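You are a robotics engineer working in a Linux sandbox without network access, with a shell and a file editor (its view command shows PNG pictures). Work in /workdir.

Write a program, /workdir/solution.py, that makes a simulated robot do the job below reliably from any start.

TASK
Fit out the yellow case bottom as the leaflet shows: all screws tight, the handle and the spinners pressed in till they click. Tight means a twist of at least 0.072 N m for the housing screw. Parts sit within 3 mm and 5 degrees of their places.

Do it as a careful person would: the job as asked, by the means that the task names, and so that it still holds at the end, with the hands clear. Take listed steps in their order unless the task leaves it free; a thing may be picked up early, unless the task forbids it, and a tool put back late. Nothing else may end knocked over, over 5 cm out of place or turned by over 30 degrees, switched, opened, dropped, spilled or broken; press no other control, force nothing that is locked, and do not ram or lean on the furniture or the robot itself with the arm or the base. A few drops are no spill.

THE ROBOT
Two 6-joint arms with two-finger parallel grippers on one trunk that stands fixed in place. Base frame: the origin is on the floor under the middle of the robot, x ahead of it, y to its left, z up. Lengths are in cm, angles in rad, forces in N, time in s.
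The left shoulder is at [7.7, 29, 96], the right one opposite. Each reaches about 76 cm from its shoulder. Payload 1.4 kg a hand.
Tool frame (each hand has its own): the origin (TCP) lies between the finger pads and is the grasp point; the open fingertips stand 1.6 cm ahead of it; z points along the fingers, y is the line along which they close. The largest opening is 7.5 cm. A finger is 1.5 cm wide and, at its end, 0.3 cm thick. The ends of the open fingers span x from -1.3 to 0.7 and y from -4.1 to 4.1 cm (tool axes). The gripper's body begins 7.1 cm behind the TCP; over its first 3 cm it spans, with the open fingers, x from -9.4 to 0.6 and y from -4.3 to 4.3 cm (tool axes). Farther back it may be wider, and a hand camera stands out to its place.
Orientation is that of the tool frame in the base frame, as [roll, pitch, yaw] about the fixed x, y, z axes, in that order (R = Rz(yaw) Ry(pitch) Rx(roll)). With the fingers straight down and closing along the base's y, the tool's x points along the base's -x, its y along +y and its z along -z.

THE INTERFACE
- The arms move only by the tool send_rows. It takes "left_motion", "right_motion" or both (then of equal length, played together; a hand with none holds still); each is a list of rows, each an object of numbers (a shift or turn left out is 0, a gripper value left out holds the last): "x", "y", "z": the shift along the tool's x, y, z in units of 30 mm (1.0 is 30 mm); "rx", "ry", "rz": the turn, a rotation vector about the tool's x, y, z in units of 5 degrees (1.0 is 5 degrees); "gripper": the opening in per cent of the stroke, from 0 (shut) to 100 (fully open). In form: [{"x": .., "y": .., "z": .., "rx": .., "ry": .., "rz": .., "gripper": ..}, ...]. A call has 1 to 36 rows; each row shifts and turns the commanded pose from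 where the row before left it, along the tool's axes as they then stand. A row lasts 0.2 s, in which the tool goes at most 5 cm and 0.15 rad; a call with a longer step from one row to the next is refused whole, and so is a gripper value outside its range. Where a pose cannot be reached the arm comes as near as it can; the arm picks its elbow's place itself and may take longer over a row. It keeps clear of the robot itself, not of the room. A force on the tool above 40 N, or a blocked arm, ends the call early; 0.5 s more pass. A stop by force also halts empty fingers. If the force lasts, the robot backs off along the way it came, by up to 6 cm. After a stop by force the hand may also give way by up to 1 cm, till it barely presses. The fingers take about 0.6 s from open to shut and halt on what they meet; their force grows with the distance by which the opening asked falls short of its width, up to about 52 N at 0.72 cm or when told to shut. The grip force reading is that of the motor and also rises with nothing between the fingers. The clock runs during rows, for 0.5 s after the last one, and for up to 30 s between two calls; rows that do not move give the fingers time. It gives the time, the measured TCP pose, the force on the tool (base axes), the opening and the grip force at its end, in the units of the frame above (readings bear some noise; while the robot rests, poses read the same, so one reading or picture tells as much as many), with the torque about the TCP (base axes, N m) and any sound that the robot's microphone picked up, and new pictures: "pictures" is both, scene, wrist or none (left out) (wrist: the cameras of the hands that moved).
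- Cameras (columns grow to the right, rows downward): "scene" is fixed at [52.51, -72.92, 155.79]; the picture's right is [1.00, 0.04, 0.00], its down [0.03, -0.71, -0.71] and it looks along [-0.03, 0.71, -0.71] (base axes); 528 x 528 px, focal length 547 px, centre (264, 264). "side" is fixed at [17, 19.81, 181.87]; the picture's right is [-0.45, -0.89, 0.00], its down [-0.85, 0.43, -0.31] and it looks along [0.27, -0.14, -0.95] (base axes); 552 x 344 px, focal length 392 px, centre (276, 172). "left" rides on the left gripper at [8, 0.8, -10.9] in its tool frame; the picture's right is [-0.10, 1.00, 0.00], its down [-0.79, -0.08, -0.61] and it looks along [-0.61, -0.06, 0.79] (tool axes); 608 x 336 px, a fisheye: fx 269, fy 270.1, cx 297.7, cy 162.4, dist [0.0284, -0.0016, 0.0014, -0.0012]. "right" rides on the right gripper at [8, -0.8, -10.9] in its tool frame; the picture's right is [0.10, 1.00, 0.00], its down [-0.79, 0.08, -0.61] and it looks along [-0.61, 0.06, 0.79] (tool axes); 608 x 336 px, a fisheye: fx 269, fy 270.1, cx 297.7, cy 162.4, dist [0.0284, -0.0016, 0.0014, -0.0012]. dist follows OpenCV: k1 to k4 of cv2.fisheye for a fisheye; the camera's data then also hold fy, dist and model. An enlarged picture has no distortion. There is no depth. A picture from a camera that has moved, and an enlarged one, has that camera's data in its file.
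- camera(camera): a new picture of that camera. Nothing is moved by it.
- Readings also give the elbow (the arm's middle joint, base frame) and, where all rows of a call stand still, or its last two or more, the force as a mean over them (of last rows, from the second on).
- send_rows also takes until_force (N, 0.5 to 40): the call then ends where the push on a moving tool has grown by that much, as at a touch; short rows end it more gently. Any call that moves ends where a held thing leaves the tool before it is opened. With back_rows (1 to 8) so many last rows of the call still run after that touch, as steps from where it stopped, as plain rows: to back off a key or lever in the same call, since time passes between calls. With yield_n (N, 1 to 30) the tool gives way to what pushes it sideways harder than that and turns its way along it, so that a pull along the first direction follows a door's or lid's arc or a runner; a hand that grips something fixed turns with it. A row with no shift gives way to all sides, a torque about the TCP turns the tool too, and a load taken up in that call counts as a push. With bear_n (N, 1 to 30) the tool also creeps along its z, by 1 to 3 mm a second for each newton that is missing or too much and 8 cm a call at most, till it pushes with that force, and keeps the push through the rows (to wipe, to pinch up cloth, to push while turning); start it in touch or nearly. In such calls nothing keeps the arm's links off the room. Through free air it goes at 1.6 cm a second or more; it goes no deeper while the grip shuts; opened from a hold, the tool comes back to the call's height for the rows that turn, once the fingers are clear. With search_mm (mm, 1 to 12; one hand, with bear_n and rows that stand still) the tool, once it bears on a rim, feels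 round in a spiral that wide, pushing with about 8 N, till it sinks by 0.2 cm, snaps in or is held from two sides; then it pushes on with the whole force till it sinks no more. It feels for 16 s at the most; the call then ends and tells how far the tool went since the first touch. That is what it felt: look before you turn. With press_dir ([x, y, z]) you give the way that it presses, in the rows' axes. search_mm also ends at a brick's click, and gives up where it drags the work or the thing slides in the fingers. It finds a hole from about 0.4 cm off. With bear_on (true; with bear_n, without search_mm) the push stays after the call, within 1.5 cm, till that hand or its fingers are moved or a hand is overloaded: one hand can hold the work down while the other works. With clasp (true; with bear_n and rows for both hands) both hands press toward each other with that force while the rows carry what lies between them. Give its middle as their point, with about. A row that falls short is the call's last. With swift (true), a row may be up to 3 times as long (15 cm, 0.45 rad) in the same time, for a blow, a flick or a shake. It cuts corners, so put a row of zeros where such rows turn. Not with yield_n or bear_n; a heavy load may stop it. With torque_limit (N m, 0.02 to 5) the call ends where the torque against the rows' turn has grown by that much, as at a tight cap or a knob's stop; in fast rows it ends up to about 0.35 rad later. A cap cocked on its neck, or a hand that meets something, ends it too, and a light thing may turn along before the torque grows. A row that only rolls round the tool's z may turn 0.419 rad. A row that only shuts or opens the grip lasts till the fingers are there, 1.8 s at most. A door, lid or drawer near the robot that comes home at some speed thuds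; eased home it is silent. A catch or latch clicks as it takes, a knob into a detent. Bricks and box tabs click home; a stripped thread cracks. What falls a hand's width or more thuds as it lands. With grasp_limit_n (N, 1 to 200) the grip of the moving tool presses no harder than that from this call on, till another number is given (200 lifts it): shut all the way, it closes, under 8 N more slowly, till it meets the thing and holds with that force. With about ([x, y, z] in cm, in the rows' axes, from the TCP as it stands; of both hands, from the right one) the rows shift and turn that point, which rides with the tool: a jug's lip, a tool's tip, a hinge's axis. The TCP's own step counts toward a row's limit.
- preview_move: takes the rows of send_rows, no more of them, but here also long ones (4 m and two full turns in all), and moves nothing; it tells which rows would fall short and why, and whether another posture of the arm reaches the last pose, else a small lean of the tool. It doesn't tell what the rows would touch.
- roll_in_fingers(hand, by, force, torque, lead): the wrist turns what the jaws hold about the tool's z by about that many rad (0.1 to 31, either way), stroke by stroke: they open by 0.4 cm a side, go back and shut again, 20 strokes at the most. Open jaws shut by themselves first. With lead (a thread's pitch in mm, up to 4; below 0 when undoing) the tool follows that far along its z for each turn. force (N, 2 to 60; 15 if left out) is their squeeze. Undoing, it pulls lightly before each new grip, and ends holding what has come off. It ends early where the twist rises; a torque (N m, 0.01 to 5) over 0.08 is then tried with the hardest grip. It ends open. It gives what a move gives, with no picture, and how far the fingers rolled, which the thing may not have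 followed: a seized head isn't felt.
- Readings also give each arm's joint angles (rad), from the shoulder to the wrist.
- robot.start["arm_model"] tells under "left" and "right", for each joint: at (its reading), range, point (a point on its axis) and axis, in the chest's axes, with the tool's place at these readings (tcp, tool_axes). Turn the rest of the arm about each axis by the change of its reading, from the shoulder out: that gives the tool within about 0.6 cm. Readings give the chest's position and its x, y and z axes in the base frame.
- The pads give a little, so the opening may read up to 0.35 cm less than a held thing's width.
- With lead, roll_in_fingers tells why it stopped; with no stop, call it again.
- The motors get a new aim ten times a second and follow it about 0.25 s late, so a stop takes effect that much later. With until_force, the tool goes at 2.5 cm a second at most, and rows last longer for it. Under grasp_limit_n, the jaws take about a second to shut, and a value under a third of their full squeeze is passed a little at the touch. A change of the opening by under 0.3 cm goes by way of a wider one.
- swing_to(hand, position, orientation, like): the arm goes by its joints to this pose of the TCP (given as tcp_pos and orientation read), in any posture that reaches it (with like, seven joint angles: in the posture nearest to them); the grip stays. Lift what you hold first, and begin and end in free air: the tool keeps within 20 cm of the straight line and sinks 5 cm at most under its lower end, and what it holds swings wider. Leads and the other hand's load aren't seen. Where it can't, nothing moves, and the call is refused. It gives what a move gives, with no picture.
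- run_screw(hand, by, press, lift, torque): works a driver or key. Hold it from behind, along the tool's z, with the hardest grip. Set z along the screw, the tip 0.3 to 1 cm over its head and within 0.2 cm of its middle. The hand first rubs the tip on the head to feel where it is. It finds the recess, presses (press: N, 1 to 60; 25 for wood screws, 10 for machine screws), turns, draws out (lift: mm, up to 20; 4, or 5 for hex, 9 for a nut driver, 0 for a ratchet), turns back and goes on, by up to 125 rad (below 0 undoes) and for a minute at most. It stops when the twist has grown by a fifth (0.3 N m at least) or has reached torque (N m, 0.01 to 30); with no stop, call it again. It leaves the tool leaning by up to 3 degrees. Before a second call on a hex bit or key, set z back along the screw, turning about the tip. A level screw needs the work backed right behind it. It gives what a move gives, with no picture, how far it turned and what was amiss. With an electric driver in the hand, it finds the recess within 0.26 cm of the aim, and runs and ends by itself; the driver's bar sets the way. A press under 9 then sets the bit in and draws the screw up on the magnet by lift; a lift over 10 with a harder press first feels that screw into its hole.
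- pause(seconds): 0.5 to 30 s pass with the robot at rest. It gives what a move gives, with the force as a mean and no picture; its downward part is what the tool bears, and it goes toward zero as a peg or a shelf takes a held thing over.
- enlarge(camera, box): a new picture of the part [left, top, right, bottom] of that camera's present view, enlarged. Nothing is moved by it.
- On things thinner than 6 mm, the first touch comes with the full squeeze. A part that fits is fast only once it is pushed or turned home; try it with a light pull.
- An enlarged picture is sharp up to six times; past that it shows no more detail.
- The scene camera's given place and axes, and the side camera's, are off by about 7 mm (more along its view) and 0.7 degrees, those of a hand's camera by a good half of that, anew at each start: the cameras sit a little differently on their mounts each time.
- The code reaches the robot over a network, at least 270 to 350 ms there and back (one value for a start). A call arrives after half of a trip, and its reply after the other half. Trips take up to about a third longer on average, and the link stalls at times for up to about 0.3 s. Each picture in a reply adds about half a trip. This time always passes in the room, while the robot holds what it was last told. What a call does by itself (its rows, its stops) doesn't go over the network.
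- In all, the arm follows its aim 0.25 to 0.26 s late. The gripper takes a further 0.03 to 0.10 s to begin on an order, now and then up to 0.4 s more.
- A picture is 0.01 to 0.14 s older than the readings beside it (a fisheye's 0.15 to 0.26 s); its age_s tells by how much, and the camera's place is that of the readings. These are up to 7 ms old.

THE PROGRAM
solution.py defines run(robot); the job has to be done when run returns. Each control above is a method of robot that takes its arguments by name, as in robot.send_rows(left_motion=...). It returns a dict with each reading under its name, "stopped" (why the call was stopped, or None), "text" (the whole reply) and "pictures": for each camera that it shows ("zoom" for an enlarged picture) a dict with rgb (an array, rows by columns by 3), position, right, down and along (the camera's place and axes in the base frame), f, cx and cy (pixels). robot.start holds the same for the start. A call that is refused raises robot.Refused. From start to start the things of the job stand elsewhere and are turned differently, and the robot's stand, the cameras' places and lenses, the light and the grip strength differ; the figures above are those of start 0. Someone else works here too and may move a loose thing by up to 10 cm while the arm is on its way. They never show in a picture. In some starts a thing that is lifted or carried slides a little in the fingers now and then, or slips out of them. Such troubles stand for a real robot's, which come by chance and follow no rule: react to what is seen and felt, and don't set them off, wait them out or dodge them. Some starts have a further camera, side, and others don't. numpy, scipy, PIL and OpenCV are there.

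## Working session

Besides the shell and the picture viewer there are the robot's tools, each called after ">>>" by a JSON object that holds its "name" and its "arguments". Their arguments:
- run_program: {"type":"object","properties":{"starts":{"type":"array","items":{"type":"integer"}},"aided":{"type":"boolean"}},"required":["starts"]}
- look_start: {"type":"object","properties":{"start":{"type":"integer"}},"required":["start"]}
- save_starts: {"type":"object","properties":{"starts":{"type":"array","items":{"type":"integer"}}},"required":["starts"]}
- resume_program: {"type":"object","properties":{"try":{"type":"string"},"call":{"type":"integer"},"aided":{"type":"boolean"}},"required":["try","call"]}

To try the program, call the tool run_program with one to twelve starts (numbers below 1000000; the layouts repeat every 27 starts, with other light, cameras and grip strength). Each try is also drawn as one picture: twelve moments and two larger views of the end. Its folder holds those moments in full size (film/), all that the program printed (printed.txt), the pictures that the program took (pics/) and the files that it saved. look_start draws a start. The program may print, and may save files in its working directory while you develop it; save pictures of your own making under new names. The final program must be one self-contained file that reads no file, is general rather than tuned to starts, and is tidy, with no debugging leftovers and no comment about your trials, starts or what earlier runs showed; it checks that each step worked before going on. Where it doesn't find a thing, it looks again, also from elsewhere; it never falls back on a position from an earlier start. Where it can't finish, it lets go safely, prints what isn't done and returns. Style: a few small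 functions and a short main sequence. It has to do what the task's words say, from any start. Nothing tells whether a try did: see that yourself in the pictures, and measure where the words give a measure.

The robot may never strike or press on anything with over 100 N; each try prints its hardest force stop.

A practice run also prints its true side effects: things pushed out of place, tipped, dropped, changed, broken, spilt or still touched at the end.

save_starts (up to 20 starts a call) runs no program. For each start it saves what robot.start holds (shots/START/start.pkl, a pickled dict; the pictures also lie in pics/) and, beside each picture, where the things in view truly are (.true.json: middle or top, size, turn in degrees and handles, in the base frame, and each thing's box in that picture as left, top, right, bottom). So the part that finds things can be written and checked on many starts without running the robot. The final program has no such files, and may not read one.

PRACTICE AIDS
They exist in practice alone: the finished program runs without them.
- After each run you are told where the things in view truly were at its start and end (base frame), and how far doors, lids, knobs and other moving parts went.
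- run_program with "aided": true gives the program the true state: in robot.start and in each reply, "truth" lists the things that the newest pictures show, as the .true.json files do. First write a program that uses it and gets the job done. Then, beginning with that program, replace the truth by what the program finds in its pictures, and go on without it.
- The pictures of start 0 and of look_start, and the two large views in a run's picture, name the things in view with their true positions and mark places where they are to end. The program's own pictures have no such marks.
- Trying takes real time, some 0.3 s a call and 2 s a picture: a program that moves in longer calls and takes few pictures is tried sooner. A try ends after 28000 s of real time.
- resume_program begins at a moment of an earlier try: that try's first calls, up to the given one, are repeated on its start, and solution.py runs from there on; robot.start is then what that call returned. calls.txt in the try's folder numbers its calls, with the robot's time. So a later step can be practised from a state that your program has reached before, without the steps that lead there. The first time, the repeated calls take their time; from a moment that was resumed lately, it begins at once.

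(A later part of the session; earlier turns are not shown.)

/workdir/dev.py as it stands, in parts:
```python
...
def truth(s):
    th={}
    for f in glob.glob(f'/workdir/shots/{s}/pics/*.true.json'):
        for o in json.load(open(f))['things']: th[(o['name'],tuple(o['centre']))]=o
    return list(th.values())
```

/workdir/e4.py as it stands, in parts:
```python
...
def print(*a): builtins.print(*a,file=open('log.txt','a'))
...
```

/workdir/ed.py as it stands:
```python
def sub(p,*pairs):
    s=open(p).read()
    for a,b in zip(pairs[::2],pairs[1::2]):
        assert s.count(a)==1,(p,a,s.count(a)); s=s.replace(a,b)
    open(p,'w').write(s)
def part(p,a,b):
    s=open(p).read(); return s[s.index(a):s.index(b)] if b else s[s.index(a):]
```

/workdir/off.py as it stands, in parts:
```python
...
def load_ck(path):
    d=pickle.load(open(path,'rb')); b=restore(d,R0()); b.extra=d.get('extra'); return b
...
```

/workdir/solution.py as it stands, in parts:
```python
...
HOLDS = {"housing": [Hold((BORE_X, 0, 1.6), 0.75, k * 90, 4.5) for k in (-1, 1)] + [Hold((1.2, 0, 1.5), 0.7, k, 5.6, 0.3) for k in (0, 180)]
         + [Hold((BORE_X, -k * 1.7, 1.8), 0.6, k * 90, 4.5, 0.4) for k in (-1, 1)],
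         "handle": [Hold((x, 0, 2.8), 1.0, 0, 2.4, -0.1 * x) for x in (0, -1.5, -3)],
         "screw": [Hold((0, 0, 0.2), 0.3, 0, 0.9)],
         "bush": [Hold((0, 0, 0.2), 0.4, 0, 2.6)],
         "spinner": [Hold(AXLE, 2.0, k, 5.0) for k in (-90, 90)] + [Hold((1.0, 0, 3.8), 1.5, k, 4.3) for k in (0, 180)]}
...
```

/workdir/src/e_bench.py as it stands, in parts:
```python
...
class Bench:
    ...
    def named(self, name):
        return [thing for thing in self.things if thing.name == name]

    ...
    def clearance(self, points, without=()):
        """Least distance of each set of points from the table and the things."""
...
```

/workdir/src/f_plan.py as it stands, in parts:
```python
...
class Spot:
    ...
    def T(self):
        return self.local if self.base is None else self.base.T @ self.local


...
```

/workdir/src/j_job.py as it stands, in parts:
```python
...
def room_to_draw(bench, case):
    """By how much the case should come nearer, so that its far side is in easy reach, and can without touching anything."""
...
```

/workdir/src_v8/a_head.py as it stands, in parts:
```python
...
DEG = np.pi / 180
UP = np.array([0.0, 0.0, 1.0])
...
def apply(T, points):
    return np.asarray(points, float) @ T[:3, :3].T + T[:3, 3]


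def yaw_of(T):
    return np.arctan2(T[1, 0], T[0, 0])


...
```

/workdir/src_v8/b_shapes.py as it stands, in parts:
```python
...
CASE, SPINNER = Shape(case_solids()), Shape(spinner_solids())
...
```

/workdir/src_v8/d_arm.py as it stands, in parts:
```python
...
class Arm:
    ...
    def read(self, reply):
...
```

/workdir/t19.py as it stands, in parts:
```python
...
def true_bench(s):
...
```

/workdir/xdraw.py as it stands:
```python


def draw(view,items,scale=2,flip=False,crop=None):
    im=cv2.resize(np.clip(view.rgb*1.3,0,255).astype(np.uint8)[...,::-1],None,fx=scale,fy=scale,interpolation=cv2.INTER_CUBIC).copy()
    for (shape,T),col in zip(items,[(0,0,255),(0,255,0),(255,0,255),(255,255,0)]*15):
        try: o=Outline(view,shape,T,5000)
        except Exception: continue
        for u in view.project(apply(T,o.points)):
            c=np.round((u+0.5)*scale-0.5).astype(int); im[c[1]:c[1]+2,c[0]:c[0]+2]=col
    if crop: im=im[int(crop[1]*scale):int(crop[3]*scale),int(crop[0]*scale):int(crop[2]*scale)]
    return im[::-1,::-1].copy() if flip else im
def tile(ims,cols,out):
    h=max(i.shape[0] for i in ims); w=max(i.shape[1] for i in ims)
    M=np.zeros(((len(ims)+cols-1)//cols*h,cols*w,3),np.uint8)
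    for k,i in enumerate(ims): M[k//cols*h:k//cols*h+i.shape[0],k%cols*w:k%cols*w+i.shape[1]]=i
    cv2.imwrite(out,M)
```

```bash
cd /workdir; cat src/j_job.py; cat e22.py; cat off.py; cat fake.py; cat t19.py
```

```text
# ---------------------------------------------------------------- the job

PUSH, HOOK, RAKE = Hold((0, 0, 0.4), 0, 0, 0.8), Hold((0, 0, 0), 0, 0, 0), Hold((0, 0, 0), 0.25, 0, 0)


def push_home(bench, bush):
    """Push a bush the last bit into its housing with the fingertips, and see that it sits."""
    bush.local = flat(BORE_X, 0, BLOCK)
    costs, likes = reaches(bench, "bush", [PUSH], bush.base.T @ bush.local, 2, [bush])
    best = np.argmin(costs + [arm.parked for arm, _, _ in ways(bench, [PUSH])])
    (arm, _, tilt), bush.T, bush.local = ways(bench, [PUSH])[best], likes[best], inv(bush.base.T) @ likes[best]
    bench.travel(arm, raised(bush.T @ PUSH.tool(tilt), 2), PUSH.opening)
    sight(bench, arm, bush, bush.T[:3, 3])
    T = bush.base.T @ bush.local @ PUSH.tool(tilt)
    peck(arm, T, 0.2, 0.4)
    press(arm, T, bush.T[:3, 3], 7)
    arm.lift(2)
    sight(bench, arm, bush, bush.T[:3, 3], again=True)
    log('  PUSHED bush, seen over seat %.2f' % ((inv(bush.base.T) @ bush.T)[2, 3] - BLOCK))  #L
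    if (inv(bush.base.T) @ bush.T)[2, 3] > BLOCK + 0.2:
        raise Trouble("a bush doesn't go home")
    bush.local = flat(BORE_X, 0, BLOCK)
    bush.T = bush.base.T @ bush.local


def nearest_arm(bench, thing):
    """The arm whose shoulder is nearest to a thing, and the level distance between them."""
    return min(((arm, np.linalg.norm(thing.T[:2, 3] - arm.chain.points[0][:2])) for arm in bench.arms), key=itemgetter(1))


def draw_nearer(bench, housing, length):
    """Hook the shut fingertips into the bore of a housing that is too far off to grasp, and drag it toward the arm."""
    def hook():
        poses = np.array([flat(*apply(housing.T, (BORE_X, 0, BLOCK)), heading) @ HOOK.tool(tilt) for tilt in HOOK.tilts])
        short = arm.chain.inverse(poses, elbow=STRETCHED + 0.1)[1]
        room = bench.clearance(placed(raised(poses, -0.6), hand_points(0.1)[1]), [housing])
        return poses[np.argmin(short + 3 * np.maximum(0, 0.4 - room) + 0.01 * np.arange(len(poses)))]
    arm = nearest_arm(bench, housing)[0]
    outward = unit((housing.T[:3, 3] - arm.chain.points[0]) * (1, 1, 0))
    heading, way = np.arctan2(outward[1], outward[0]), -length * outward
    bench.travel(arm, raised(hook(), 3), 0.1)
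    sight(bench, arm, housing, housing.T[:3, 3])
    arm.glide(raised(hook(), 1.5))
    sight(bench, arm, housing, housing.T[:3, 3], again=True)
    peck(arm, hook(), 0.2, 0.9)
    log('draw nearer', housing.T[:3, 3], np.arccos(-hook()[2, 2]) / DEG, gap(hook(), arm.pose) * DD, 'q2', arm.q[2])  #L
    snap(bench, arm, housing.T[:3, 3], 7, f'hook{bench.robot.n}')  #L
    housing.lost = True
    arm.play(arm.leading(np.array([flat(*way * share) @ arm.pose for share in np.linspace(0, 1, 17)]), -2 * UP))
    arm.lift(3)
    bench.put(housing, flat(*way) @ housing.T)


def room_to_draw(bench, case):
    """By how much the case should come nearer, so that its far side is in easy reach, and can without touching anything."""
    most = 3.2 if bench.named("screwdriver") else 2
    lengths = np.arange(0, case.T[0, 3] - max(52.5, case.first[0, 3] - most), 0.2)
    rim = apply(case.T, CASE.points[CASE.points[:, 2] < 0.1] + 2 * UP)
    room = bench.clearance(rim - lengths[:, None, None] * (1, 0, 0), [case] + bench.riders(case))
    return 0.2 * np.argmin(np.r_[room > 1.6, False])


def draw_case(bench, case, length):
    """Take the case by one of its housings and pull it a little toward the robot."""
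    housings, holds = bench.named("housing"), HOLDS["housing"]
    costs = np.array([reaches(bench, "housing", holds, housing.T, 2, [housing])[0] for housing in housings])
    i, k = np.unravel_index(costs.argmin(), costs.shape)
    arm, hold, tilt = ways(bench, holds)[k]
    take_hold(bench, arm, housings[i], hold, tilt)
    start, case.lost = arm.pose, True
    arm.play(arm.leading(np.array([flat(x) @ start for x in np.linspace(0, 0.6 - length, 17)]), (-3.5, 0, 0), case.T[:3, 3]))
    log('draw case', case.T[:3, 3], arm.side, hold.width, tilt / DEG, gap(start, arm.pose) * DD, 'F', arm.force, arm.width)  #L
    bench.put(case, flat(*gap(start, arm.pose)[:2]) @ case.T)
    arm.set_fingers(hold.opening)
    arm.lift(3)


def sweeps(bench, part, length, aside):
    """Ways to sweep a part along with the shut fingertips, each as its cost, the arm, the tool's first pose and the level way."""
    points = apply(part.T, part.shape.points[::3])
    middle, height = np.r_[points.mean(axis=0)[:2], points[:, 2].min()], np.ptp(points[:, 2])
    level = 0.1 + height * (0.6 if part.T[2, 2] < -0.9 else 0.3)
    ring = lathe([(radius + height / 2, level) for radius in (0.5, 1.5, 2.5)], sides=12)
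    for angle in np.arange(0, 360, 20) * DEG:
        axes = flat(*middle, angle)
        start, way = apply(axes, (apply(inv(axes), points)[:, 0].min() - 0.9, aside, level)), length * axes[:3, 0]
        blocked = np.mean(bench.clearance(points + np.linspace(0, way, 8)[:, None] + 0.2 * UP, [part]) < 0)
        crowded = np.mean(bench.clearance((middle + way + ring)[:, None], [part]) < 0.1)
        far = min(np.linalg.norm((middle + way - arm.chain.points[0])[:2]) for arm in bench.arms)
        cost = 5 * blocked + 3 * crowded + 0.4 * max(far, 44) + max(0, NEAREST - (middle + way)[0]) + 0.3 * bench.clearance((middle + way)[None], [part])
        poses = np.array([flat(*start, angle + turn) @ RAKE.tool(tilt) for turn in np.arange(0, 360, 30) * DEG for tilt in RAKE.tilts[::2]])
        for arm in bench.arms:
            costs = sum(strain(bench, arm, flat(*share * way) @ poses, 1.5, 0.1, [part] * (share > 0)) for share in (0, 0.3, 0.6, 1)) / 4
            costs += cost - 0.7 * np.abs(poses[:, :3, 1] @ axes[:3, 0])
            yield costs.min(), arm, poses[costs.argmin()], way


def best_sweep(bench, part):
    """A long sweep that meets a part in its middle if there is room for one, or else a short one."""
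    for length, aside in ((3 + np.ptp(apply(part.T, part.shape.points)[:, 2]), 0), (2, 0), (2.5, 0.6), (2.5, -0.6)):
        cost, *sweep = min(sweeps(bench, part, length, aside), key=itemgetter(0))
        log('rake', part.name, part.T[:3, 3], 'cost %.2f' % cost, sweep[0].side, 'way', sweep[2], aside, 'tool z', sweep[1][:3, 2])  #L
        if cost < np.inf:
            return sweep
    raise Astray(part)


def rake(bench, part):
    """Sweep a part out of a place where it can't be grasped."""
    (arm, tool, way), before = best_sweep(bench, part), apply(part.T, part.shape.middle)
    rise = headroom(part, tool)
    bench.travel(arm, raised(tool, rise + 0.5), 0.1)
    sight(bench, arm, part, before)
    peck(arm, flat(*apply(part.T, part.shape.middle) - before) @ tool, 0.2, 0.05)
    part.lost = part.taken = True
    arm.play(arm.leading(np.array([flat(*shift) @ arm.pose for shift in np.linspace(0, way, 17)])))
    arm.lift(rise)
    bench.put(part, flat(*0.7 * way) @ part.T)


def hop(bench, name, goal):
    """Take a part one grasp nearer to the goal."""
    case, parts = bench.named("case")[0], [part for part in bench.named(name) if not part.fitted]
    parts = [part for part in parts if part.taken][:1] or parts
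    part, distance = min(((part, nearest_arm(bench, part)[1]) for part in parts), key=itemgetter(1))
    if name == "housing" and not part.base and distance > 65 - 2 * (bench.setbacks > 1):
        return draw_nearer(bench, part, distance - 61)
    if name in ("screw", "handle") and not part.taken and bench.setbacks < 3 and room_to_draw(bench, case) > 1.3:
        return draw_case(bench, case, room_to_draw(bench, case))
    step = plan(bench, parts, goal)
    if step is None:
        if part.base and not part.stray:
            raise Trouble(f"there is no way to bring a {name} to its place")
        return rake(bench, part)
    part, arm, hold, tilt, spot, turn = step
    checkpoint(bench, f'{name}{bench.robot.n}')  #L
    pick(bench, arm, part, hold, tilt)
    place(bench, arm, spot, turn, spot is goal)


def set_right(bench, goal):
    """After a setback: find what is lost, and put down what is still held."""
    for arm in bench.arms:
        if arm.held:
            arm.read(bench.robot.pause(seconds=1))
            if arm.fumbled:
                let_go(bench, arm)
            else:
                arm.anchor(arm.chain.within(arm.q))
                arm.lift(2)
    for thing in bench.things:
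        if thing.lost:
            find_again(bench, thing, goal)
    for arm in bench.arms:
        if arm.held:
            sight_held(bench, arm, doubt=0.25)
            way = way_on(bench, arm, goal)
            log('way on', way and (way[0].T[:3, 3], way[0] is goal))  #L
            if way is None:
                let_go(bench, arm)
                raise Trouble("there is no place for what the hand holds")
            place(bench, arm, *way, way[0] is goal)


def install(bench, name, goal, finish=None):
    """Bring a part to its goal and make it fast there, setting right whatever goes wrong on the way."""
    bench.setbacks = 0
    for _ in range(24):
        try:
            set_right(bench, goal)
            for part in bench.named(name):
                if part.spot is goal or name == "spinner" and part.fitted and part.base is goal.base:
                    if finish:
                        checkpoint(bench, f'finish{bench.robot.n}')  #L
                        finish(bench, part)
                    part.fitted, part.goal = True, goal
                    return part
            for bush in bench.named("bush"):
                if name == "spinner" and not bush.fitted:
                    install(bench, "bush", bush.goal, push_home)
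            hop(bench, name, goal)
        except (Trouble, bench.robot.Refused) as trouble:
            print(f"Setback with a {name}: {trouble}")
            log('TROUBLE', trouble); checkpoint(bench, f'trouble{bench.robot.n}')  #L
            bench.setbacks += 1
            if bench.setbacks > 12:
                break
    raise Trouble(f"a {name} could not be fitted")


def get_bearings(bench):
    """Find the case, learn how far the arms' readings are off, and find the parts."""
    for attempt in range(3):
        try:
            bench.things = []
            calibrate(bench, find_case(bench))
            survey(bench, bench.things[0])
            return bench.things[0]
        except Trouble as trouble:
            log('TROUBLE', trouble)  #L
            if attempt == 2:
                raise
            print(f"Looking again: {trouble}")
            stand_clear(bench)


def stand_clear(bench):
    """Leave both hands empty and away from the work."""
    for arm in bench.arms * 2:
        try:
            if arm.held:
                let_go(bench, arm)
            bench.park(arm)
        except Trouble as trouble:
            print(f"While taking the {arm.side} hand away: {trouble}")


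def fit_out(bench):
    """The leaflet's steps, in its order."""
    case = get_bearings(bench)
    housings = [install(bench, "housing", Spot(case, POCKETS[k], 0.4)) for k in (2, 3, 0, 1)]
    for housing in housings:
        install(bench, "screw", Spot(housing, flat(HOLE_X, 0, SHANK), FLANGE), tighten)
    install(bench, "handle", Spot(case, flat(z=DECK), 0.9))
    bushes = [install(bench, "bush", Spot(housing, flat(BORE_X, 0, BLOCK + 0.3), 0.9), push_home) for housing in housings]
    for bush in bushes:
        install(bench, "spinner", Spot(bush, flat(z=0.4), 1.8))


def run(robot):
    bench = Bench(robot)
    try:
        fit_out(bench)
        print("Done: housings, screws, handle, bushes and spinners are fitted.")
    except (Trouble, robot.Refused) as trouble:
        missing = {name: (1 if name == "handle" else 4) - sum(bool(part.fitted) for part in bench.named(name)) for name in HOLDS}
        print(f"Not done: {trouble}. Still to fit: {missing}")
    stand_clear(bench)
import traceback
_install=install; _bearings=get_bearings
def get_bearings(bench):
    if bench.things: return bench.things[0]
    case=_bearings(bench); checkpoint(bench,'survey'); return case
def install(bench,name,goal,finish=None):
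    for part in bench.named(name):
        if part.spot and part.spot.base is goal.base and np.allclose(part.spot.local,goal.local):
            part.spot=goal
            if part.fitted and (not finish or getattr(part,'done',0)): return part
    log('INSTALL',name,'t',CLOCK[0])
    part=_install(bench,name,goal,finish); part.done=1; part.spot=goal
    log('INSTALLED',name,'t',CLOCK[0],'setbacks',bench.setbacks); truth_of(bench,part)
    return part
_run=run; _Bench=Bench
def run(robot):
    global Bench
    bench=begin(robot); Bench=lambda robot:bench
    try: _run(bench.robot); log('END',CLOCK[0])
    except Exception:
        log('CRASH',traceback.format_exc()); print(traceback.format_exc()[-600:]); checkpoint(bench,'crash')
# offline replay helpers
exec(open('/workdir/dev.py').read())
def log(*a): print(*a)
SHAPES={k:v for k,v in globals().items() if isinstance(v,Shape)}
SHAPES.update(F0=FINGERS[0],F1=FINGERS[1])
def shape_of(x): return SHAPES[x] if isinstance(x,str) else Shape(*x)
def load_fit(path):
    d=pickle.load(open(path,'rb')); p=d['pic']; p['rgb']=cv2.imdecode(p['rgb'],1); d['view']=View(p,d['cam'],[(shape_of(a),T) for a,T in d['others']]); d['name']=d['shape'] if isinstance(d['shape'],str) else 'x'; d['shape']=shape_of(d['shape']); return d
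class R0: pass
HOLDLIST=[h for d in (HOLDS,ANY_HOLDS) for l in d.values() for h in l]
_x=open('/workdir/xh.py').read(); exec(_x[_x.index('def restore'):_x.index('def begin')])
def load_ck(path):
    d=pickle.load(open(path,'rb')); b=restore(d,R0()); b.extra=d.get('extra'); return b
DD=np.array([1,1,1,57.3,57.3,57.3])
# kinematic stand-in for the robot, to catch slips in the code before a run
import pickle,sys
exec(open('/workdir/solution.py').read())
class Fake:
    class Refused(Exception): pass
    def __init__(s,n):
        s.start=pickle.load(open(f'/workdir/shots/{n}/start.pkl','rb')); s.r=dict(s.start); s.ch={h:Chain(s.start,h) for h in('left','right')}
        s.T={h:frame(Rotation.from_euler('xyz',s.r[h+'_orientation']).as_matrix(),s.r[h+'_tcp_pos']) for h in s.ch}
    def out(s,h):
        q,e=s.ch[h].inverse(s.T[h]); j=np.zeros(7); j[s.ch[h].moving]=q[0]
        if e[0]>0.1: print('short',e,h,s.T[h][:3,3],[f.name for f in traceback.extract_stack()][-8:-1])
        s.r.update({h+'_tcp_pos':s.T[h][:3,3].tolist(),h+'_orientation':Rotation.from_matrix(s.T[h][:3,:3]).as_euler('xyz').tolist(),h+'_joint angles':j.tolist(),'text':''}); return dict(s.r)
    def swing_to(s,hand,position,orientation,like): s.T[hand]=frame(Rotation.from_euler('xyz',orientation).as_matrix(),position); print('swing',hand,np.array(position)); return s.out(hand)
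    def send_rows(s,**k):
        h='left' if 'left_motion' in k else 'right'; zs=[]
        for r in k[h+'_motion']:
            assert np.linalg.norm([r['x'],r['y'],r['z']])*3<5 and np.linalg.norm([r['rx'],r['ry'],r['rz']])*5*DEG<.15
            s.T[h]=s.T[h]@pose(3*np.array([r['x'],r['y'],r['z']]),5*DEG*np.array([r['rx'],r['ry'],r['rz']])); zs.append(s.T[h][2,3])
            if 'gripper' in r: s.r[h+'_width']=r['gripper']*.075 or WIDTH[0]
        if 0: print('rows',h,len(zs),s.T[h][:3,3],'z %.1f..%.1f'%(min(zs),max(zs)),'tilt %.0f'%(np.arccos(-s.T[h][2,2])/DEG))
        return s.out(h)
    def camera(s,camera):
        if camera=='scene': return {'pictures':s.start['pictures']}
        p=dict(s.start['pictures'][camera]); T0=frame(Rotation.from_euler('xyz',s.start[camera+'_orientation']).as_matrix(),s.start[camera+'_tcp_pos']); C=s.T[camera]@inv(T0)@camera_pose(p)
        p.update(position=C[:3,3],right=C[:3,0],down=C[:3,1],along=C[:3,2]); return {'pictures':{camera:p}}
    def pause(s,seconds): return s.out('left')
    def enlarge(s,camera,box): return {'pictures':{'zoom':s.camera(camera)['pictures'][camera]}}
_bf=best_fit
def best_fit(views,shape,prior,spread,enough=0.7,tries=5):
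    return prior,0.9,loose(.02,.05)**2
WIDTH=[1]; INT=[0]
_ti=tighten
def tighten(*a):
    INT[0]=1; _ti(*a); INT[0]=0
_pick=take_hold
def take_hold(b,a,p,hold,t): WIDTH[0]=hold.width-.1; _pick(b,a,p,hold,t)
_press=press
def press(arm,seat,at,most): arm.play([arm.aims(seat)[0]]*2)
_ts=turn_screw
def turn_screw(*a): WIDTH[0]=.8; return _ts(*a)
_sight=sight
def sight(b,a,t,*r,**k):
    v=_sight(b,a,t,*r,**k)
    if t.name=='screw' and INT[0]: t.T=t.base.T@flat(HOLE_X,0,max(FLANGE,t.local[2,3]-.35))
    return v
def snap(*a): pass
_log=log
def log(*a):
    if a[0]=='FORCED DROP': WIDTH[0]=0.05
    _log(*a)
_search=search
def search(b,arm,part,middle,turn,seats):
    _search(b,arm,part,middle,turn,seats)
    R=list(rests(part)); rng=b.dice; T=flat(*middle[:2]+rng.normal(0,2,2),95,rng.uniform(0,6.28))@R[rng.integers(2)][0]
    P=apply(T,part.shape.points[::3]); hs=np.arange(0,25,.02); c=b.clearance(P[None]-hs[:,None,None]*UP,[part]); return 3,raised(T,-hs[np.argmax(c<0)-1])
_sh=sight_held
def sight_held(b,arm,*a,**k): _sh(b,arm,*a,**k)
def truth_of(*a): pass
def pick_out(b,v,shape,middle,*a): return [flat(*middle)]
import sys as _s; _a=_s.argv; _s.argv=["x"]; _n=__name__; __name__="x"; _t=open("/workdir/t19.py").read(); exec(_t[_t.index("def true_bench"):_t.index("def free")]); _d=open("/workdir/dev.py").read(); exec("import glob,json\n"+_d[_d.index("def truth"):]); _s.argv=_a
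def survey(b,c): b.things+=true_bench(int(sys.argv[1]))[0].things[1:]
os.makedirs('/tmp/f'+sys.argv[1],exist_ok=True); os.chdir('/tmp/f'+sys.argv[1]); os.system('rm -f log.txt'); run(Fake(int(sys.argv[1])))
# plan the whole job on the true layouts
exec(open('dev.py').read())
def log(*a): print(*[('%.0f'%x if isinstance(x,float) else np.round(x) if isinstance(x,np.ndarray) else x) for x in a])
def true_bench(s):
    class R: start=pickle.load(open(f'/workdir/shots/{s}/start.pkl','rb'))
    b=Bench(R); th=truth(s); get=lambda n:[o for o in th if o['name']==n]
    P=lambda o,y=None:flat(*o['centre'][:2],74,(o['yaw'] if y is None else y)*DEG)
    c=get('case bottom')[0]; case=b.add('case',CASE,P(c,c['yaw']%180-180))
    for o in get('wheel housing'): b.add('housing',HOUSING,P(o))
    b.add('handle',HANDLE,P(get('grab handle')[0]) if get('grab handle') else flat(40,28,74,-1.6))
    for o in get('cross screwdriver'): b.add('screwdriver',DRIVER,P(o))
    bs=np.array([o['centre'] for o in get('swivel bush')]); bs=bs[np.argsort(-bs[:,1])]; d=bs[-1]-bs[0]
    r=b.add('bush rack',BUSH_RACK,flat(*bs.mean(0)[:2],74,np.arctan2(d[1],d[0])))
    for T in BUSH_SLOTS: b.add('bush',BUSH,r.T@T,r)
    sc=get('screw rack') or get('housing screw'); r=b.add('screw rack',SCREW_RACK,flat(*(np.mean([o['centre'] for o in sc],axis=0)[:2] if sc else (38,-30)),74,-1.57))
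    for T in SCREW_SLOTS: b.add('screw',SCREW,r.T@T,r)
    sp=get('twin spinner'); r=b.add('spinner rack',SPINNER_RACK,flat(*np.mean([o['centre'] for o in sp],axis=0)[:2],74,sp[0]['yaw']*DEG)@flat(-1.35))
    for T in SPINNER_SLOTS: b.add('spinner',SPINNER,r.T@T,r)
    return b,case
def free(b,name,spots,shape):
    return [s for s in spots if b.clearance(apply(raised(s.T,.2),shape.points[::5])[None],[s.base])[0]>0.1]
def bring(b,parts,goal,stands):
    for hop in range(5):
        part,arm,hold,tilt,spot,turn=plan(b,parts,goal,stands(parts))
        part.T,part.base,part.local=spot.T@turn,spot.base,spot.local@turn; N[0]+=1
        if spot is goal: return part
    raise Trouble('loop')
if __name__=='__main__':
  for s in map(int,sys.argv[1:]):
    print('START',s); b,case=true_bench(s); t=time.time(); N=[0]
    order=[POCKETS[k] for k in (2,3,0,1)]
    try:
        parts=b.named('housing'); H=[]
        def stands(parts):
            sp=[Spot(case,flat(0,y,DECK,a*DEG)) for y in (-5.5,) for a in range(0,360,30)]
            sp+=[Spot(None,flat(x,y,74,a*DEG)) for x,y in((58,36),(50,30),(58,26)) for a in (-90,90)]
            return sp
        for P in order:
            H.append(bring(b,parts,Spot(case,P,.4),stands)); parts.remove(H[-1])
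        for name,local,depth in (('screw',flat(HOLE_X,0,1.15),.47),('handle',None,0),('bush',flat(BORE_X,0,BLOCK+.3),.9),('spinner',flat(BORE_X,0,BLOCK+.4),1.8)):
            parts=b.named(name)
            if name=='handle':
                bring(b,parts,Spot(case,flat(z=DECK),.9),lambda p:[Spot(case,flat(0,-5.5,DECK))]); continue
            for k,h in enumerate(H):
                def stands(parts):
                    if name=='bush': return [Spot(case,flat(x,-6,DECK+1.2)) for x in(-3,3)]
                    return [Spot(o,local@flat(yaw=a*DEG),depth) for o in H[k:] for a in (range(0,360,30) if name=='spinner' else [0])]
                parts.remove(bring(b,parts,Spot(h,local,depth),stands))
    except Trouble as e: print('TROUBLE',e)
    print('hops',N,'time',time.time()-t)
```

```bash
cd /workdir; cat > t70.py <<'E'
__name__='x'; exec(open('/workdir/off.py').read())
import glob
for p in sorted(glob.glob('runs/040_*/ck_survey.pkl'))+sorted(glob.glob('runs/03[0-9]_*/ck_survey.pkl')):
    try: b=load_ck(p)
    except Exception as e: print(p,e); continue
    case=b.things[0]; case.first=case.T
    rim = apply(case.T, CASE.points[CASE.points[:, 2] < 0.1] + 2 * UP)
    out=[]
    for t in b.things:
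        if t.name in('screw rack','bush rack','spinner rack','screwdriver','handle'):
            wo=[o for o in b.things if o is not t and o.base is not t]
            r=b.clearance(rim - np.array([0,1,2,3])[:, None, None] * (1, 0, 0), wo)
            if r.min()<1.99: out.append((t.name,r.round(1).tolist()))
    b.things=[t for t in b.things if t.name!='housing']
    print(p[5:17],case.T[:2,3].round(1),'yaw %.0f'%(yaw_of(case.T)/DEG),'room %.1f'%room_to_draw(b,case),'drv',len(b.named('screwdriver')),out)
E
cat dev.py | head -20; python3 t70.py 2>&1 | sort -k1.10 | awk '!s[substr($1,5)]++'
```

```text
import pickle,json,glob,sys,time
exec(''.join(open(f).read() for f in sorted(glob.glob('/workdir/src/*.py'))))
np.set_printoptions(precision=3,suppress=True,linewidth=200)
def loadpic(path):
    p=json.load(open(path[:-4]+'.json')); p['rgb']=cv2.imread(path)[...,::-1].copy(); return p
def campose(p):
    T=np.eye(4); T[:3,:3]=Rotation.from_matrix(np.array([p['right'],p['down'],p['along']]).T).as_matrix(); T[:3,3]=p['position']; return T
exec(open('/workdir/xdraw.py').read())
def truth(s):
    th={}
    for f in glob.glob(f'/workdir/shots/{s}/pics/*.true.json'):
        for o in json.load(open(f))['things']: th[(o['name'],tuple(o['centre']))]=o
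    return list(th.values())
033_start0/c [54.9  3.3] yaw -92 room 2.0 drv 0 []
035_start1/c [56.8  0.4] yaw -92 room 2.0 drv 0 []
035_start10/ [54.7  1.9] yaw -84 room 2.0 drv 0 []
035_start12/ [56.5  1. ] yaw -94 room 2.0 drv 0 []
033_start13/ [56.3  2.9] yaw -91 room 2.0 drv 0 []
035_start14/ [54.9  1.8] yaw -86 room 2.0 drv 0 []
035_start15/ [54.9 -1.7] yaw -92 room 2.0 drv 0 []
035_start16/ [54.3  2. ] yaw -91 room 2.0 drv 0 [('screw rack', [2.0, 2.0, 2.0, 1.9])]
040_start17/ [56.7  4.3] yaw -95 room 2.0 drv 0 []
040_start18/ [55.5 -8.1] yaw -93 room 2.0 drv 0 []
040_start19/ [54.9 -1.6] yaw -88 room 2.0 drv 0 []
035_start2/c [57.6  2.2] yaw -91 room 2.0 drv 0 []
040_start20/ [57.1  4.2] yaw -92 room 3.4 drv 1 []
040_start21/ [55.9  2.2] yaw -89 room 3.4 drv 1 []
040_start22/ [54.7  0.8] yaw -86 room 2.2 drv 1 [('screwdriver', [2.0, 2.0, 1.9, 0.9])]
040_start23/ [56.1 -0.7] yaw -90 room 2.0 drv 0 []
040_start24/ [55.9  3.2] yaw -89 room 2.0 drv 0 []
040_start26/ [55.1  2.1] yaw -97 room 2.0 drv 0 []
036_start27/ [54.8  3.3] yaw -92 room 2.0 drv 0 []
036_start28/ [56.9  0.6] yaw -92 room 2.0 drv 0 []
036_start29/ [57.6  2.3] yaw -91 room 3.4 drv 1 []
035_start3/c [54.9  1.9] yaw -84 room 2.0 drv 0 []
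036_start30/ [54.9  2.2] yaw -83 room 1.8 drv 1 [('screwdriver', [2.0, 2.0, 1.4, 0.4])]
036_start31/ [56.3  5.5] yaw -90 room 3.4 drv 1 []
036_start32/ [55.3  1.5] yaw -90 room 2.0 drv 0 []
036_start34/ [57.3  6.3] yaw -92 room 2.0 drv 0 []
036_start35/ [57.7 -0.4] yaw -91 room 3.4 drv 1 []
036_start36/ [55.2 -8.3] yaw -93 room 2.0 drv 0 []
036_start37/ [54.7  2. ] yaw -84 room 2.0 drv 0 []
036_start39/ [56.6  1. ] yaw -94 room 2.0 drv 0 []
033_start4/c [56.4  5.5] yaw -90 room 2.0 drv 0 []
036_start41/ [54.9  1.7] yaw -86 room 2.6 drv 1 [('screwdriver', [2.0, 2.0, 2.0, 1.6])]
035_start5/c [55.3  1.5] yaw -90 room 2.0 drv 0 []
037_start54/ [54.9  3.2] yaw -92 room 2.0 drv 0 []
038_start55/ [56.8  0.5] yaw -92 room 2.0 drv 0 []
038_start57/ [54.8  1.9] yaw -84 room 1.8 drv 1 [('screwdriver', [2.0, 2.0, 1.3, 0.3])]
037_start59/ [55.3  1.2] yaw -90 room 2.0 drv 0 []
037_start60/ [55.1  1.3] yaw -93 room 2.0 drv 0 []
037_start62/ [57.8 -0.7] yaw -92 room 2.0 drv 0 []
037_start63/ [55.2 -8.1] yaw -93 room 2.0 drv 0 []
037_start65/ [55.1  1.8] yaw -89 room 2.0 drv 0 []
037_start66/ [56.6  1.1] yaw -94 room 2.0 drv 0 []
039_start68/ [54.9  1.6] yaw -86 room 2.4 drv 1 [('screwdriver', [2.0, 2.0, 2.0, 1.4])]
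038_start69/ [54.8 -1.7] yaw -92 room 2.0 drv 0 []
033_start7/c [57.2  6.3] yaw -91 room 2.0 drv 0 []
039_start70/ [54.3  2. ] yaw -91 room 1.8 drv 0 [('screw rack', [2.0, 2.0, 2.0, 2.0])]
035_start8/c [57.7 -0.5] yaw -92 room 2.0 drv 0 []
040_start82/ [57.   0.6] yaw -92 room 2.0 drv 0 []
040_start89/ [57.8 -0.6] yaw -92 room 3.4 drv 1 []
033_start9/c [55.2 -8. ] yaw -93 room 2.0 drv 0 []
```

```bash
cd /workdir; grep -n -E "draw|INSTALL |plan" /tmp/f21/log.txt | cut -c1-170 | head -30; cat > t71.py <<'E'
__name__='x'; _t=open("/workdir/t19.py").read(); exec(_t[:_t.index("def free")])
for s in (21,20,1,8):
    b,case=true_bench(s)
    rim = apply(case.T, CASE.points[CASE.points[:, 2] < 0.1] + 2 * UP)
    out=[]
    for t in b.things:
        if t.name in('screw rack','bush rack','spinner rack','screwdriver','handle','housing'):
            wo=[o for o in b.things if o is not t and o.base is not t]
            r=b.clearance(rim - np.array([0,1,2,3])[:, None, None] * (1, 0, 0), wo)
            out.append((t.name,t.T[:2,3].round(1).tolist(),r.round(1).tolist()))
    print(s,case.T[:3,3],room_to_draw(b,case),out)
E
python3 t71.py; grep -n "room_to_draw" solution.py
```

```text
2:INSTALL housing t 0.0
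3:plan housing [48.1 37.9 74. ] -> [61.11 15.93 78.8 ] case goal left Hold tilt 30 tool z [ 0.49 -0.08 -0.87] [ 0.5   0.02 -0.87] incline 0.00 cost 1.76
23:INSTALL housing t 0.0
24:plan housing [65.5 40.6 74. ] -> [48.73 15.34 78.8 ] case goal left Hold tilt 39 tool z [ 0.6  -0.19 -0.78] [ 0.63  0.03 -0.78] incline 0.00 cost 2.30
44:INSTALL housing t 0.0
45:plan housing [53.7 27.4 74. ] -> [49.98  3.59 78.  ] case  left Hold tilt 21 tool z [ 0.35  0.07 -0.93] [ 0.36  0.02 -0.93] incline 0.00 cost 4.21
58:plan housing [49.68  3.79 78.  ] -> [62.23 -7.64 78.8 ] case goal right Hold tilt 36 tool z [ 0.59  0.03 -0.81] [ 0.59  0.03 -0.81] incline 0.00 cost 2.19
78:INSTALL housing t 0.0
79:plan housing [63.6 26.2 74. ] -> [49.85 -8.23 78.8 ] case goal left Hold tilt 36 tool z [ 0.59 -0.01 -0.81] [ 0.59  0.03 -0.81] incline 0.00 cost 4.99
99:INSTALL screw t 0.0
100:plan screw [ 40.3  -20.95  75.55] -> [61.23 13.54 79.92] housing goal left Hold tilt 36 tool z [ 0.38 -0.45 -0.81] [ 0.58 -0.07 -0.81] incline 0.00 cost 2.30
221:INSTALL screw t 0.0
222:plan screw [ 40.3  -32.95  75.55] -> [48.84 12.95 79.92] housing goal right Hold tilt 36 tool z [ 0.58  0.1  -0.81] [ 0.36  0.47 -0.81] incline 0.00 cost 2.12
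343:INSTALL screw t 0.0
344:plan screw [ 40.3  -28.95  75.55] -> [62.12 -5.24 79.92] housing goal right Hold tilt 36 tool z [ 0.58  0.1  -0.81] [ 0.57  0.13 -0.81] incline 0.00 cost 2.27
561:INSTALL screw t 0.0
562:plan screw [ 40.3  -24.95  75.55] -> [49.73 -5.83 79.92] housing goal right Hold tilt 21 tool z [ 0.35  0.06 -0.93] [ 0.3   0.19 -0.93] incline 0.00 cost 1.51
683:INSTALL handle t 0.0
684:plan handle [40.7 32.3 74. ] -> [55.48  3.85 78.  ] case goal left Hold tilt 36 tool z [ 0.09  0.58 -0.81] [ 0.03 -0.59 -0.81] incline 0.00 cost 2.56
704:INSTALL bush t 0.0
705:plan bush [ 47.   -22.41  75.6 ] -> [61.04 17.38 81.3 ] housing goal left Hold tilt 45 tool z [ 0.43 -0.56 -0.71] [ 0.63 -0.32 -0.71] incline 0.00 cost 3.54
730:INSTALL bush t 0.0
731:plan bush [ 46.4  -34.39  75.6 ] -> [48.66 16.79 81.3 ] housing goal right Hold tilt 42 tool z [ 0.66  0.08 -0.74] [ 0.41  0.53 -0.74] incline 0.00 cost 2.86
756:INSTALL bush t 0.0
757:plan bush [ 46.8 -26.4  75.6] -> [62.3  -9.09 81.3 ] housing goal right Hold tilt 36 tool z [ 0.57 -0.13 -0.81] [ 0.57  0.13 -0.81] incline 0.00 cost 2.39
782:INSTALL bush t 0.0
783:plan bush [ 46.6 -30.4  75.6] -> [49.91 -9.68 81.3 ] housing goal right Hold tilt 24 tool z [ 0.4  -0.09 -0.91] [ 0.34  0.22 -0.91] incline 0.00 cost 1.62
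808:INSTALL spinner t 0.0
809:plan spinner [ 53.2  -30.02  76.25] -> [49.91 -9.68 81.7 ] bush  right Hold tilt 21 tool z [-0.06 -0.32 -0.95] [ 0.16  0.32 -0.93] incline 0.00 cost 4.23
828:plan spinner [49.91 -9.68 81.7 ] -> [61.04 17.38 81.4 ] bush goal left Hold tilt 36 tool z [ 0.52 -0.27 -0.81] [ 0.59  0.03 -0.81] incline 0.00 cost 2.26
21 [56.1  3.3 74. ] 2.0 [('housing', [53.7, 27.4], [2.0, 2.0, 2.0, 2.0]), ('housing', [48.1, 37.9], [2.0, 2.0, 2.0, 2.0]), ('housing', [63.6, 26.2], [1.9, 1.9, 1.9, 2.0]), ('housing', [65.5, 40.6], [2.0, 2.0, 2.0, 2.0]), ('handle', [40.7, 32.3], [2.0, 2.0, 2.0, 2.0]), ('bush rack', [46.7, -28.4], [2.0, 2.0, 2.0, 2.0]), ('screw rack', [40.3, -27.0], [2.0, 2.0, 2.0, 2.0]), ('spinner rack', [58.4, -26.4], [2.0, 2.0, 2.0, 2.0])]
20 [57.   4.4 74. ] 3.4000000000000004 [('housing', [49.3, 28.9], [2.0, 2.0, 2.0, 2.0]), ('housing', [49.9, 38.5], [2.0, 2.0, 2.0, 2.0]), ('housing', [62.3, 30.0], [2.0, 2.0, 2.0, 2.0]), ('housing', [65.3, 41.9], [2.0, 2.0, 2.0, 2.0]), ('handle', [38.5, 28.9], [2.0, 2.0, 2.0, 2.0]), ('screwdriver', [37.9, -0.1], [2.0, 2.0, 2.0, 2.0]), ('bush rack', [45.5, -29.7], [2.0, 2.0, 2.0, 2.0]), ('screw rack', [38.0, -30.0], [2.0, 2.0, 2.0, 2.0]), ('spinner rack', [57.6, -25.8], [2.0, 2.0, 2.0, 2.0])]
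1 [57.4  1.7 74. ] 2.0 [('housing', [49.6, 27.5], [2.0, 2.0, 2.0, 2.0]), ('housing', [53.4, 39.5], [2.0, 2.0, 2.0, 2.0]), ('housing', [59.4, 25.0], [2.0, 2.0, 2.0, 2.0]), ('housing', [71.5, 34.3], [2.0, 2.0, 2.0, 2.0]), ('handle', [40.0, 28.0], [2.0, 2.0, 2.0, 2.0]), ('bush rack', [47.0, -25.9], [2.0, 2.0, 2.0, 2.0]), ('screw rack', [38.4, -28.4], [2.0, 2.0, 2.0, 2.0]), ('spinner rack', [59.3, -29.0], [2.0, 2.0, 2.0, 2.0])]
8 [56.9  1.  74. ] 2.0 [('housing', [46.5, 24.4], [2.0, 2.0, 2.0, 2.0]), ('housing', [47.8, 36.3], [2.0, 2.0, 2.0, 2.0]), ('housing', [57.9, 29.9], [2.0, 2.0, 2.0, 2.0]), ('housing', [76.2, 28.8], [2.0, 2.0, 2.0, 2.0]), ('handle', [40.0, 28.0], [2.0, 2.0, 2.0, 2.0]), ('bush rack', [46.0, -27.0], [2.0, 2.0, 2.0, 2.0]), ('screw rack', [39.3, -31.0], [2.0, 2.0, 2.0, 2.0]), ('spinner rack', [56.5, -29.1], [2.0, 2.0, 2.0, 2.0])]
1713:def room_to_draw(bench, case):
1787:    if name in ("screw", "handle") and not part.taken and bench.setbacks < 3 and room_to_draw(bench, case) > 1.3:
1788:        return draw_case(bench, case, room_to_draw(bench, case))
```

```bash
cd /workdir; ls -la /tmp/f21/log.txt solution.py; python3 - <<'E'
from ed import *
sub('src/j_job.py','housings, holds = bench.named("housing"), HOLDS["housing"]','housings, holds = [housing for housing in bench.named("housing") if housing.fitted], HOLDS["housing"]')
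import pickle
for s in (25,52): print(s,pickle.load(open(f'shots/{s}/start.pkl','rb'))['pictures']['scene']['position'])
E
cat xh.py | head -70; python3 - <<'E'
exec(open('/workdir/dev.py').read())
for s in range(27): print(s,[o['centre'][:2] for o in truth(s) if o['name']=='case bottom'][:1],end='; ')
E
```

```text
-rw-r--r-- 1 agent agent  59114 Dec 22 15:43 /tmp/f21/log.txt
-rw-r--r-- 1 agent agent 110659 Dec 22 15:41 solution.py
25 [ -3.77 122.11 156.74]
52 [  4.2   89.39 143.63]


import pickle, time, os
np.set_printoptions(precision=2, suppress=True, linewidth=220)
def log(*a):
    with open('log.txt','a') as f: print(*a,file=f)
NFIT=[0]; CLOCK=[0]
_best_fit=best_fit
def best_fit(views,shape,prior,spread,enough=0.8,tries=6):
    t=time.time(); r=_best_fit(views,shape,prior,spread,enough,tries); NFIT[0]+=1
    name=[k for k,v in globals().items() if v is shape]; d=gap(prior,r[0]); d[3:]/=DEG
    log('   fit%03d'%NFIT[0],name[0] if name else 'x','t=%.0f m=%.2f'%(CLOCK[0],r[1]),'d',d,'sd',np.sqrt(np.diag(r[2]))[:3],'%.1fs'%(time.time()-t))
    cv2.imwrite('fit%03d.jpg'%NFIT[0],draw(views[0],[(shape,r[0])],1 if views[0].dist is None else 1.5,True))
    v=views[0]; nm=lambda sh:[k for k,x in SHAPES.items() if x is sh][0] if any(x is sh for x in SHAPES.values()) else (sh.solids,sh.spacing)
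    if shape is not None: pickle.dump(dict(pic={**v.raw,'rgb':cv2.imencode('.jpg',v.raw['rgb'],[1,97])[1]},cam=v.camera,others=[(nm(a),T) for a,T in v.others],shape=nm(shape),prior=prior,spread=spread,res=r,enough=enough),open('fit%03d.pkl'%NFIT[0],'wb'))
    return r
_vinit=View.__init__
def vinit(self,picture,*a):
    _vinit(self,picture,*a); self.raw=picture
View.__init__=vinit
_read=Arm.read
def read(self,reply):
    _read(self,reply); CLOCK[0]=reply.get('t',0)
    if reply.get('stopped'): log('   STOPPED',reply['t'],reply['stopped'])
    extra=[l for l in reply['text'].split('\n') if not l.startswith(('left','right','chest','t:'))] if reply.get('t',0)>0 else []
    if any(extra) and not reply.get('stopped'): log('   TEXT',reply['t'],extra)
Arm.read=read
_picture=Arm.picture
def picture(self,*a):
    P=self.pose; p,c=_picture(self,*a); d=np.linalg.norm(gap(P,self.pose)[:3])
    if d>0.1: log('   MOVED since reading %.2f'%d,p.get('age_s'))
    return p,c
Arm.picture=picture
class Counted:
    def __init__(s,robot,n=0): s.r,s.n=robot,n; s.start=robot.start; s.Refused=robot.Refused
    def __getattr__(s,name):
        def call(*a,**k):
            s.n+=1; return getattr(s.r,name)(*a,**k)
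        return call
SHAPES={k:v for k,v in globals().items() if isinstance(v,Shape)}; SHAPES.update(F0=FINGERS[0],F1=FINGERS[1])
HOLDLIST=[h for d in (HOLDS,ANY_HOLDS) for l in d.values() for h in l]
def checkpoint(bench,tag,**extra):
    th=bench.things; ix=lambda t:None if t is None else th.index(t)
    sp=lambda p:p and (ix(p.base),p.local,p.depth)
    d=dict(table=bench.table,setbacks=bench.setbacks,things=[(t.name,[k for k,v in SHAPES.items() if v is t.shape][0],t.T,ix(t.base),{k:(sp(v) if k=='spot' else v) for k,v in t.__dict__.items() if k not in('name','shape','T','base')}) for t in th],
           arms=[({k:(v and HOLDLIST.index(v)+1 if k=='hold' else v) for k,v in a.__dict__.items() if k not in('robot','held','reply','chain','fisheye')},ix(a.held)) for a in bench.arms],n=bench.robot.n,extra=extra,nfit=NFIT[0],
           start={k:(v if k!='pictures' else {c:{**p,'rgb':cv2.imencode('.jpg',p['rgb'],[1,80])[1] if c=='scene' else None,'shape':p['rgb'].shape} for c,p in v.items()}) for k,v in START[0].items() if k not in('text','truth')})
    pickle.dump(d,open(f'ck_{tag}.pkl','wb')); log('CHECKPOINT',tag,'call',bench.robot.n,'t',CLOCK[0])
START=[None]
def restore(d,r):
    r.start=d['start']
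    for p in r.start['pictures'].values(): p['rgb']=np.zeros(p['shape'],np.uint8) if p['rgb'] is None or p['rgb'].ndim==3 else cv2.imdecode(p['rgb'],1)
    r.start['text']=''; b=Bench(r); b.table=d['table']; b.setbacks=d.get('setbacks',0)
    for name,sh,T,base,rest in d['things']: b.add(name,SHAPES[sh],T).__dict__.update(rest)
    at=lambda i:None if i is None else b.things[i]
    for t,row in zip(b.things,d['things']): t.base=at(row[3]); t.spot=t.spot and Spot(at(t.spot[0]),*t.spot[1:])
    for a,(dd,h) in zip(b.arms,d['arms']): a.__dict__.update(dd); a.held=at(h); a.hold=a.hold and HOLDLIST[a.hold-1]
    return b
def begin(robot):
    if 'CK' not in globals():
        START[0]=robot.start; return Bench(Counted(robot))
    import base64,zlib; d=pickle.loads(zlib.decompress(base64.b64decode(CK))); r=Counted(robot,d['n']); START[0]=d['start']; NFIT[0]=d['nfit']
    return restore(d,r)
def tell_truth(bench,names):
    r=bench.robot.camera(camera='scene')
    for o in r.get('truth',[]):
        if any(n in o['name'] for n in names): log('   TRUTH',o['name'],o['centre'],o['yaw'],o['tilt'],o['foot_top_z'])
def snap(bench,arm,pt,r,name):
    p,c=arm.picture(pt,r); cv2.imwrite(name+'.jpg',(255*(p['rgb'][::-1,::-1,::-1]/255.)**0.65).astype(np.uint8)); pickle.dump((p,c,arm.pose,arm.width),open(name+'.pkl','wb'))
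DD=np.array([1,1,1,57.3,57.3,57.3])
0 [[54.6, 3.3]]; 1 [[57.4, 1.7]]; 2 [[56.5, 3.6]]; 3 [[55.2, 2.4]]; 4 [[56.1, 3.3]]; 5 [[56.1, 1.2]]; 6 [[54.7, 2.8]]; 7 [[56.7, 4.1]]; 8 [[56.9, 1.0]]; 9 [[54.6, -9.5]]; 10 [[55.1, 2.1]]; 11 [[55.0, 2.2]]; 12 [[55.2, 2.3]]; 13 [[55.7, 1.4]]; 14 [[54.7, 2.1]]; 15 [[54.6, -0.3]]; 16 [[54.4, 2.6]]; 17 [[55.8, 2.6]]; 18 [[54.8, -9.1]]; 19 [[55.0, 0.8]]; 20 [[57.0, 4.4]]; 21 [[56.1, 3.3]]; 22 [[55.4, 1.0]]; 23 [[56.3, -0.3]]; 24 [[56.0, 3.7]]; 25 [[48.7, 27.9]]; 26 [[55.4, 3.3]]; 
```

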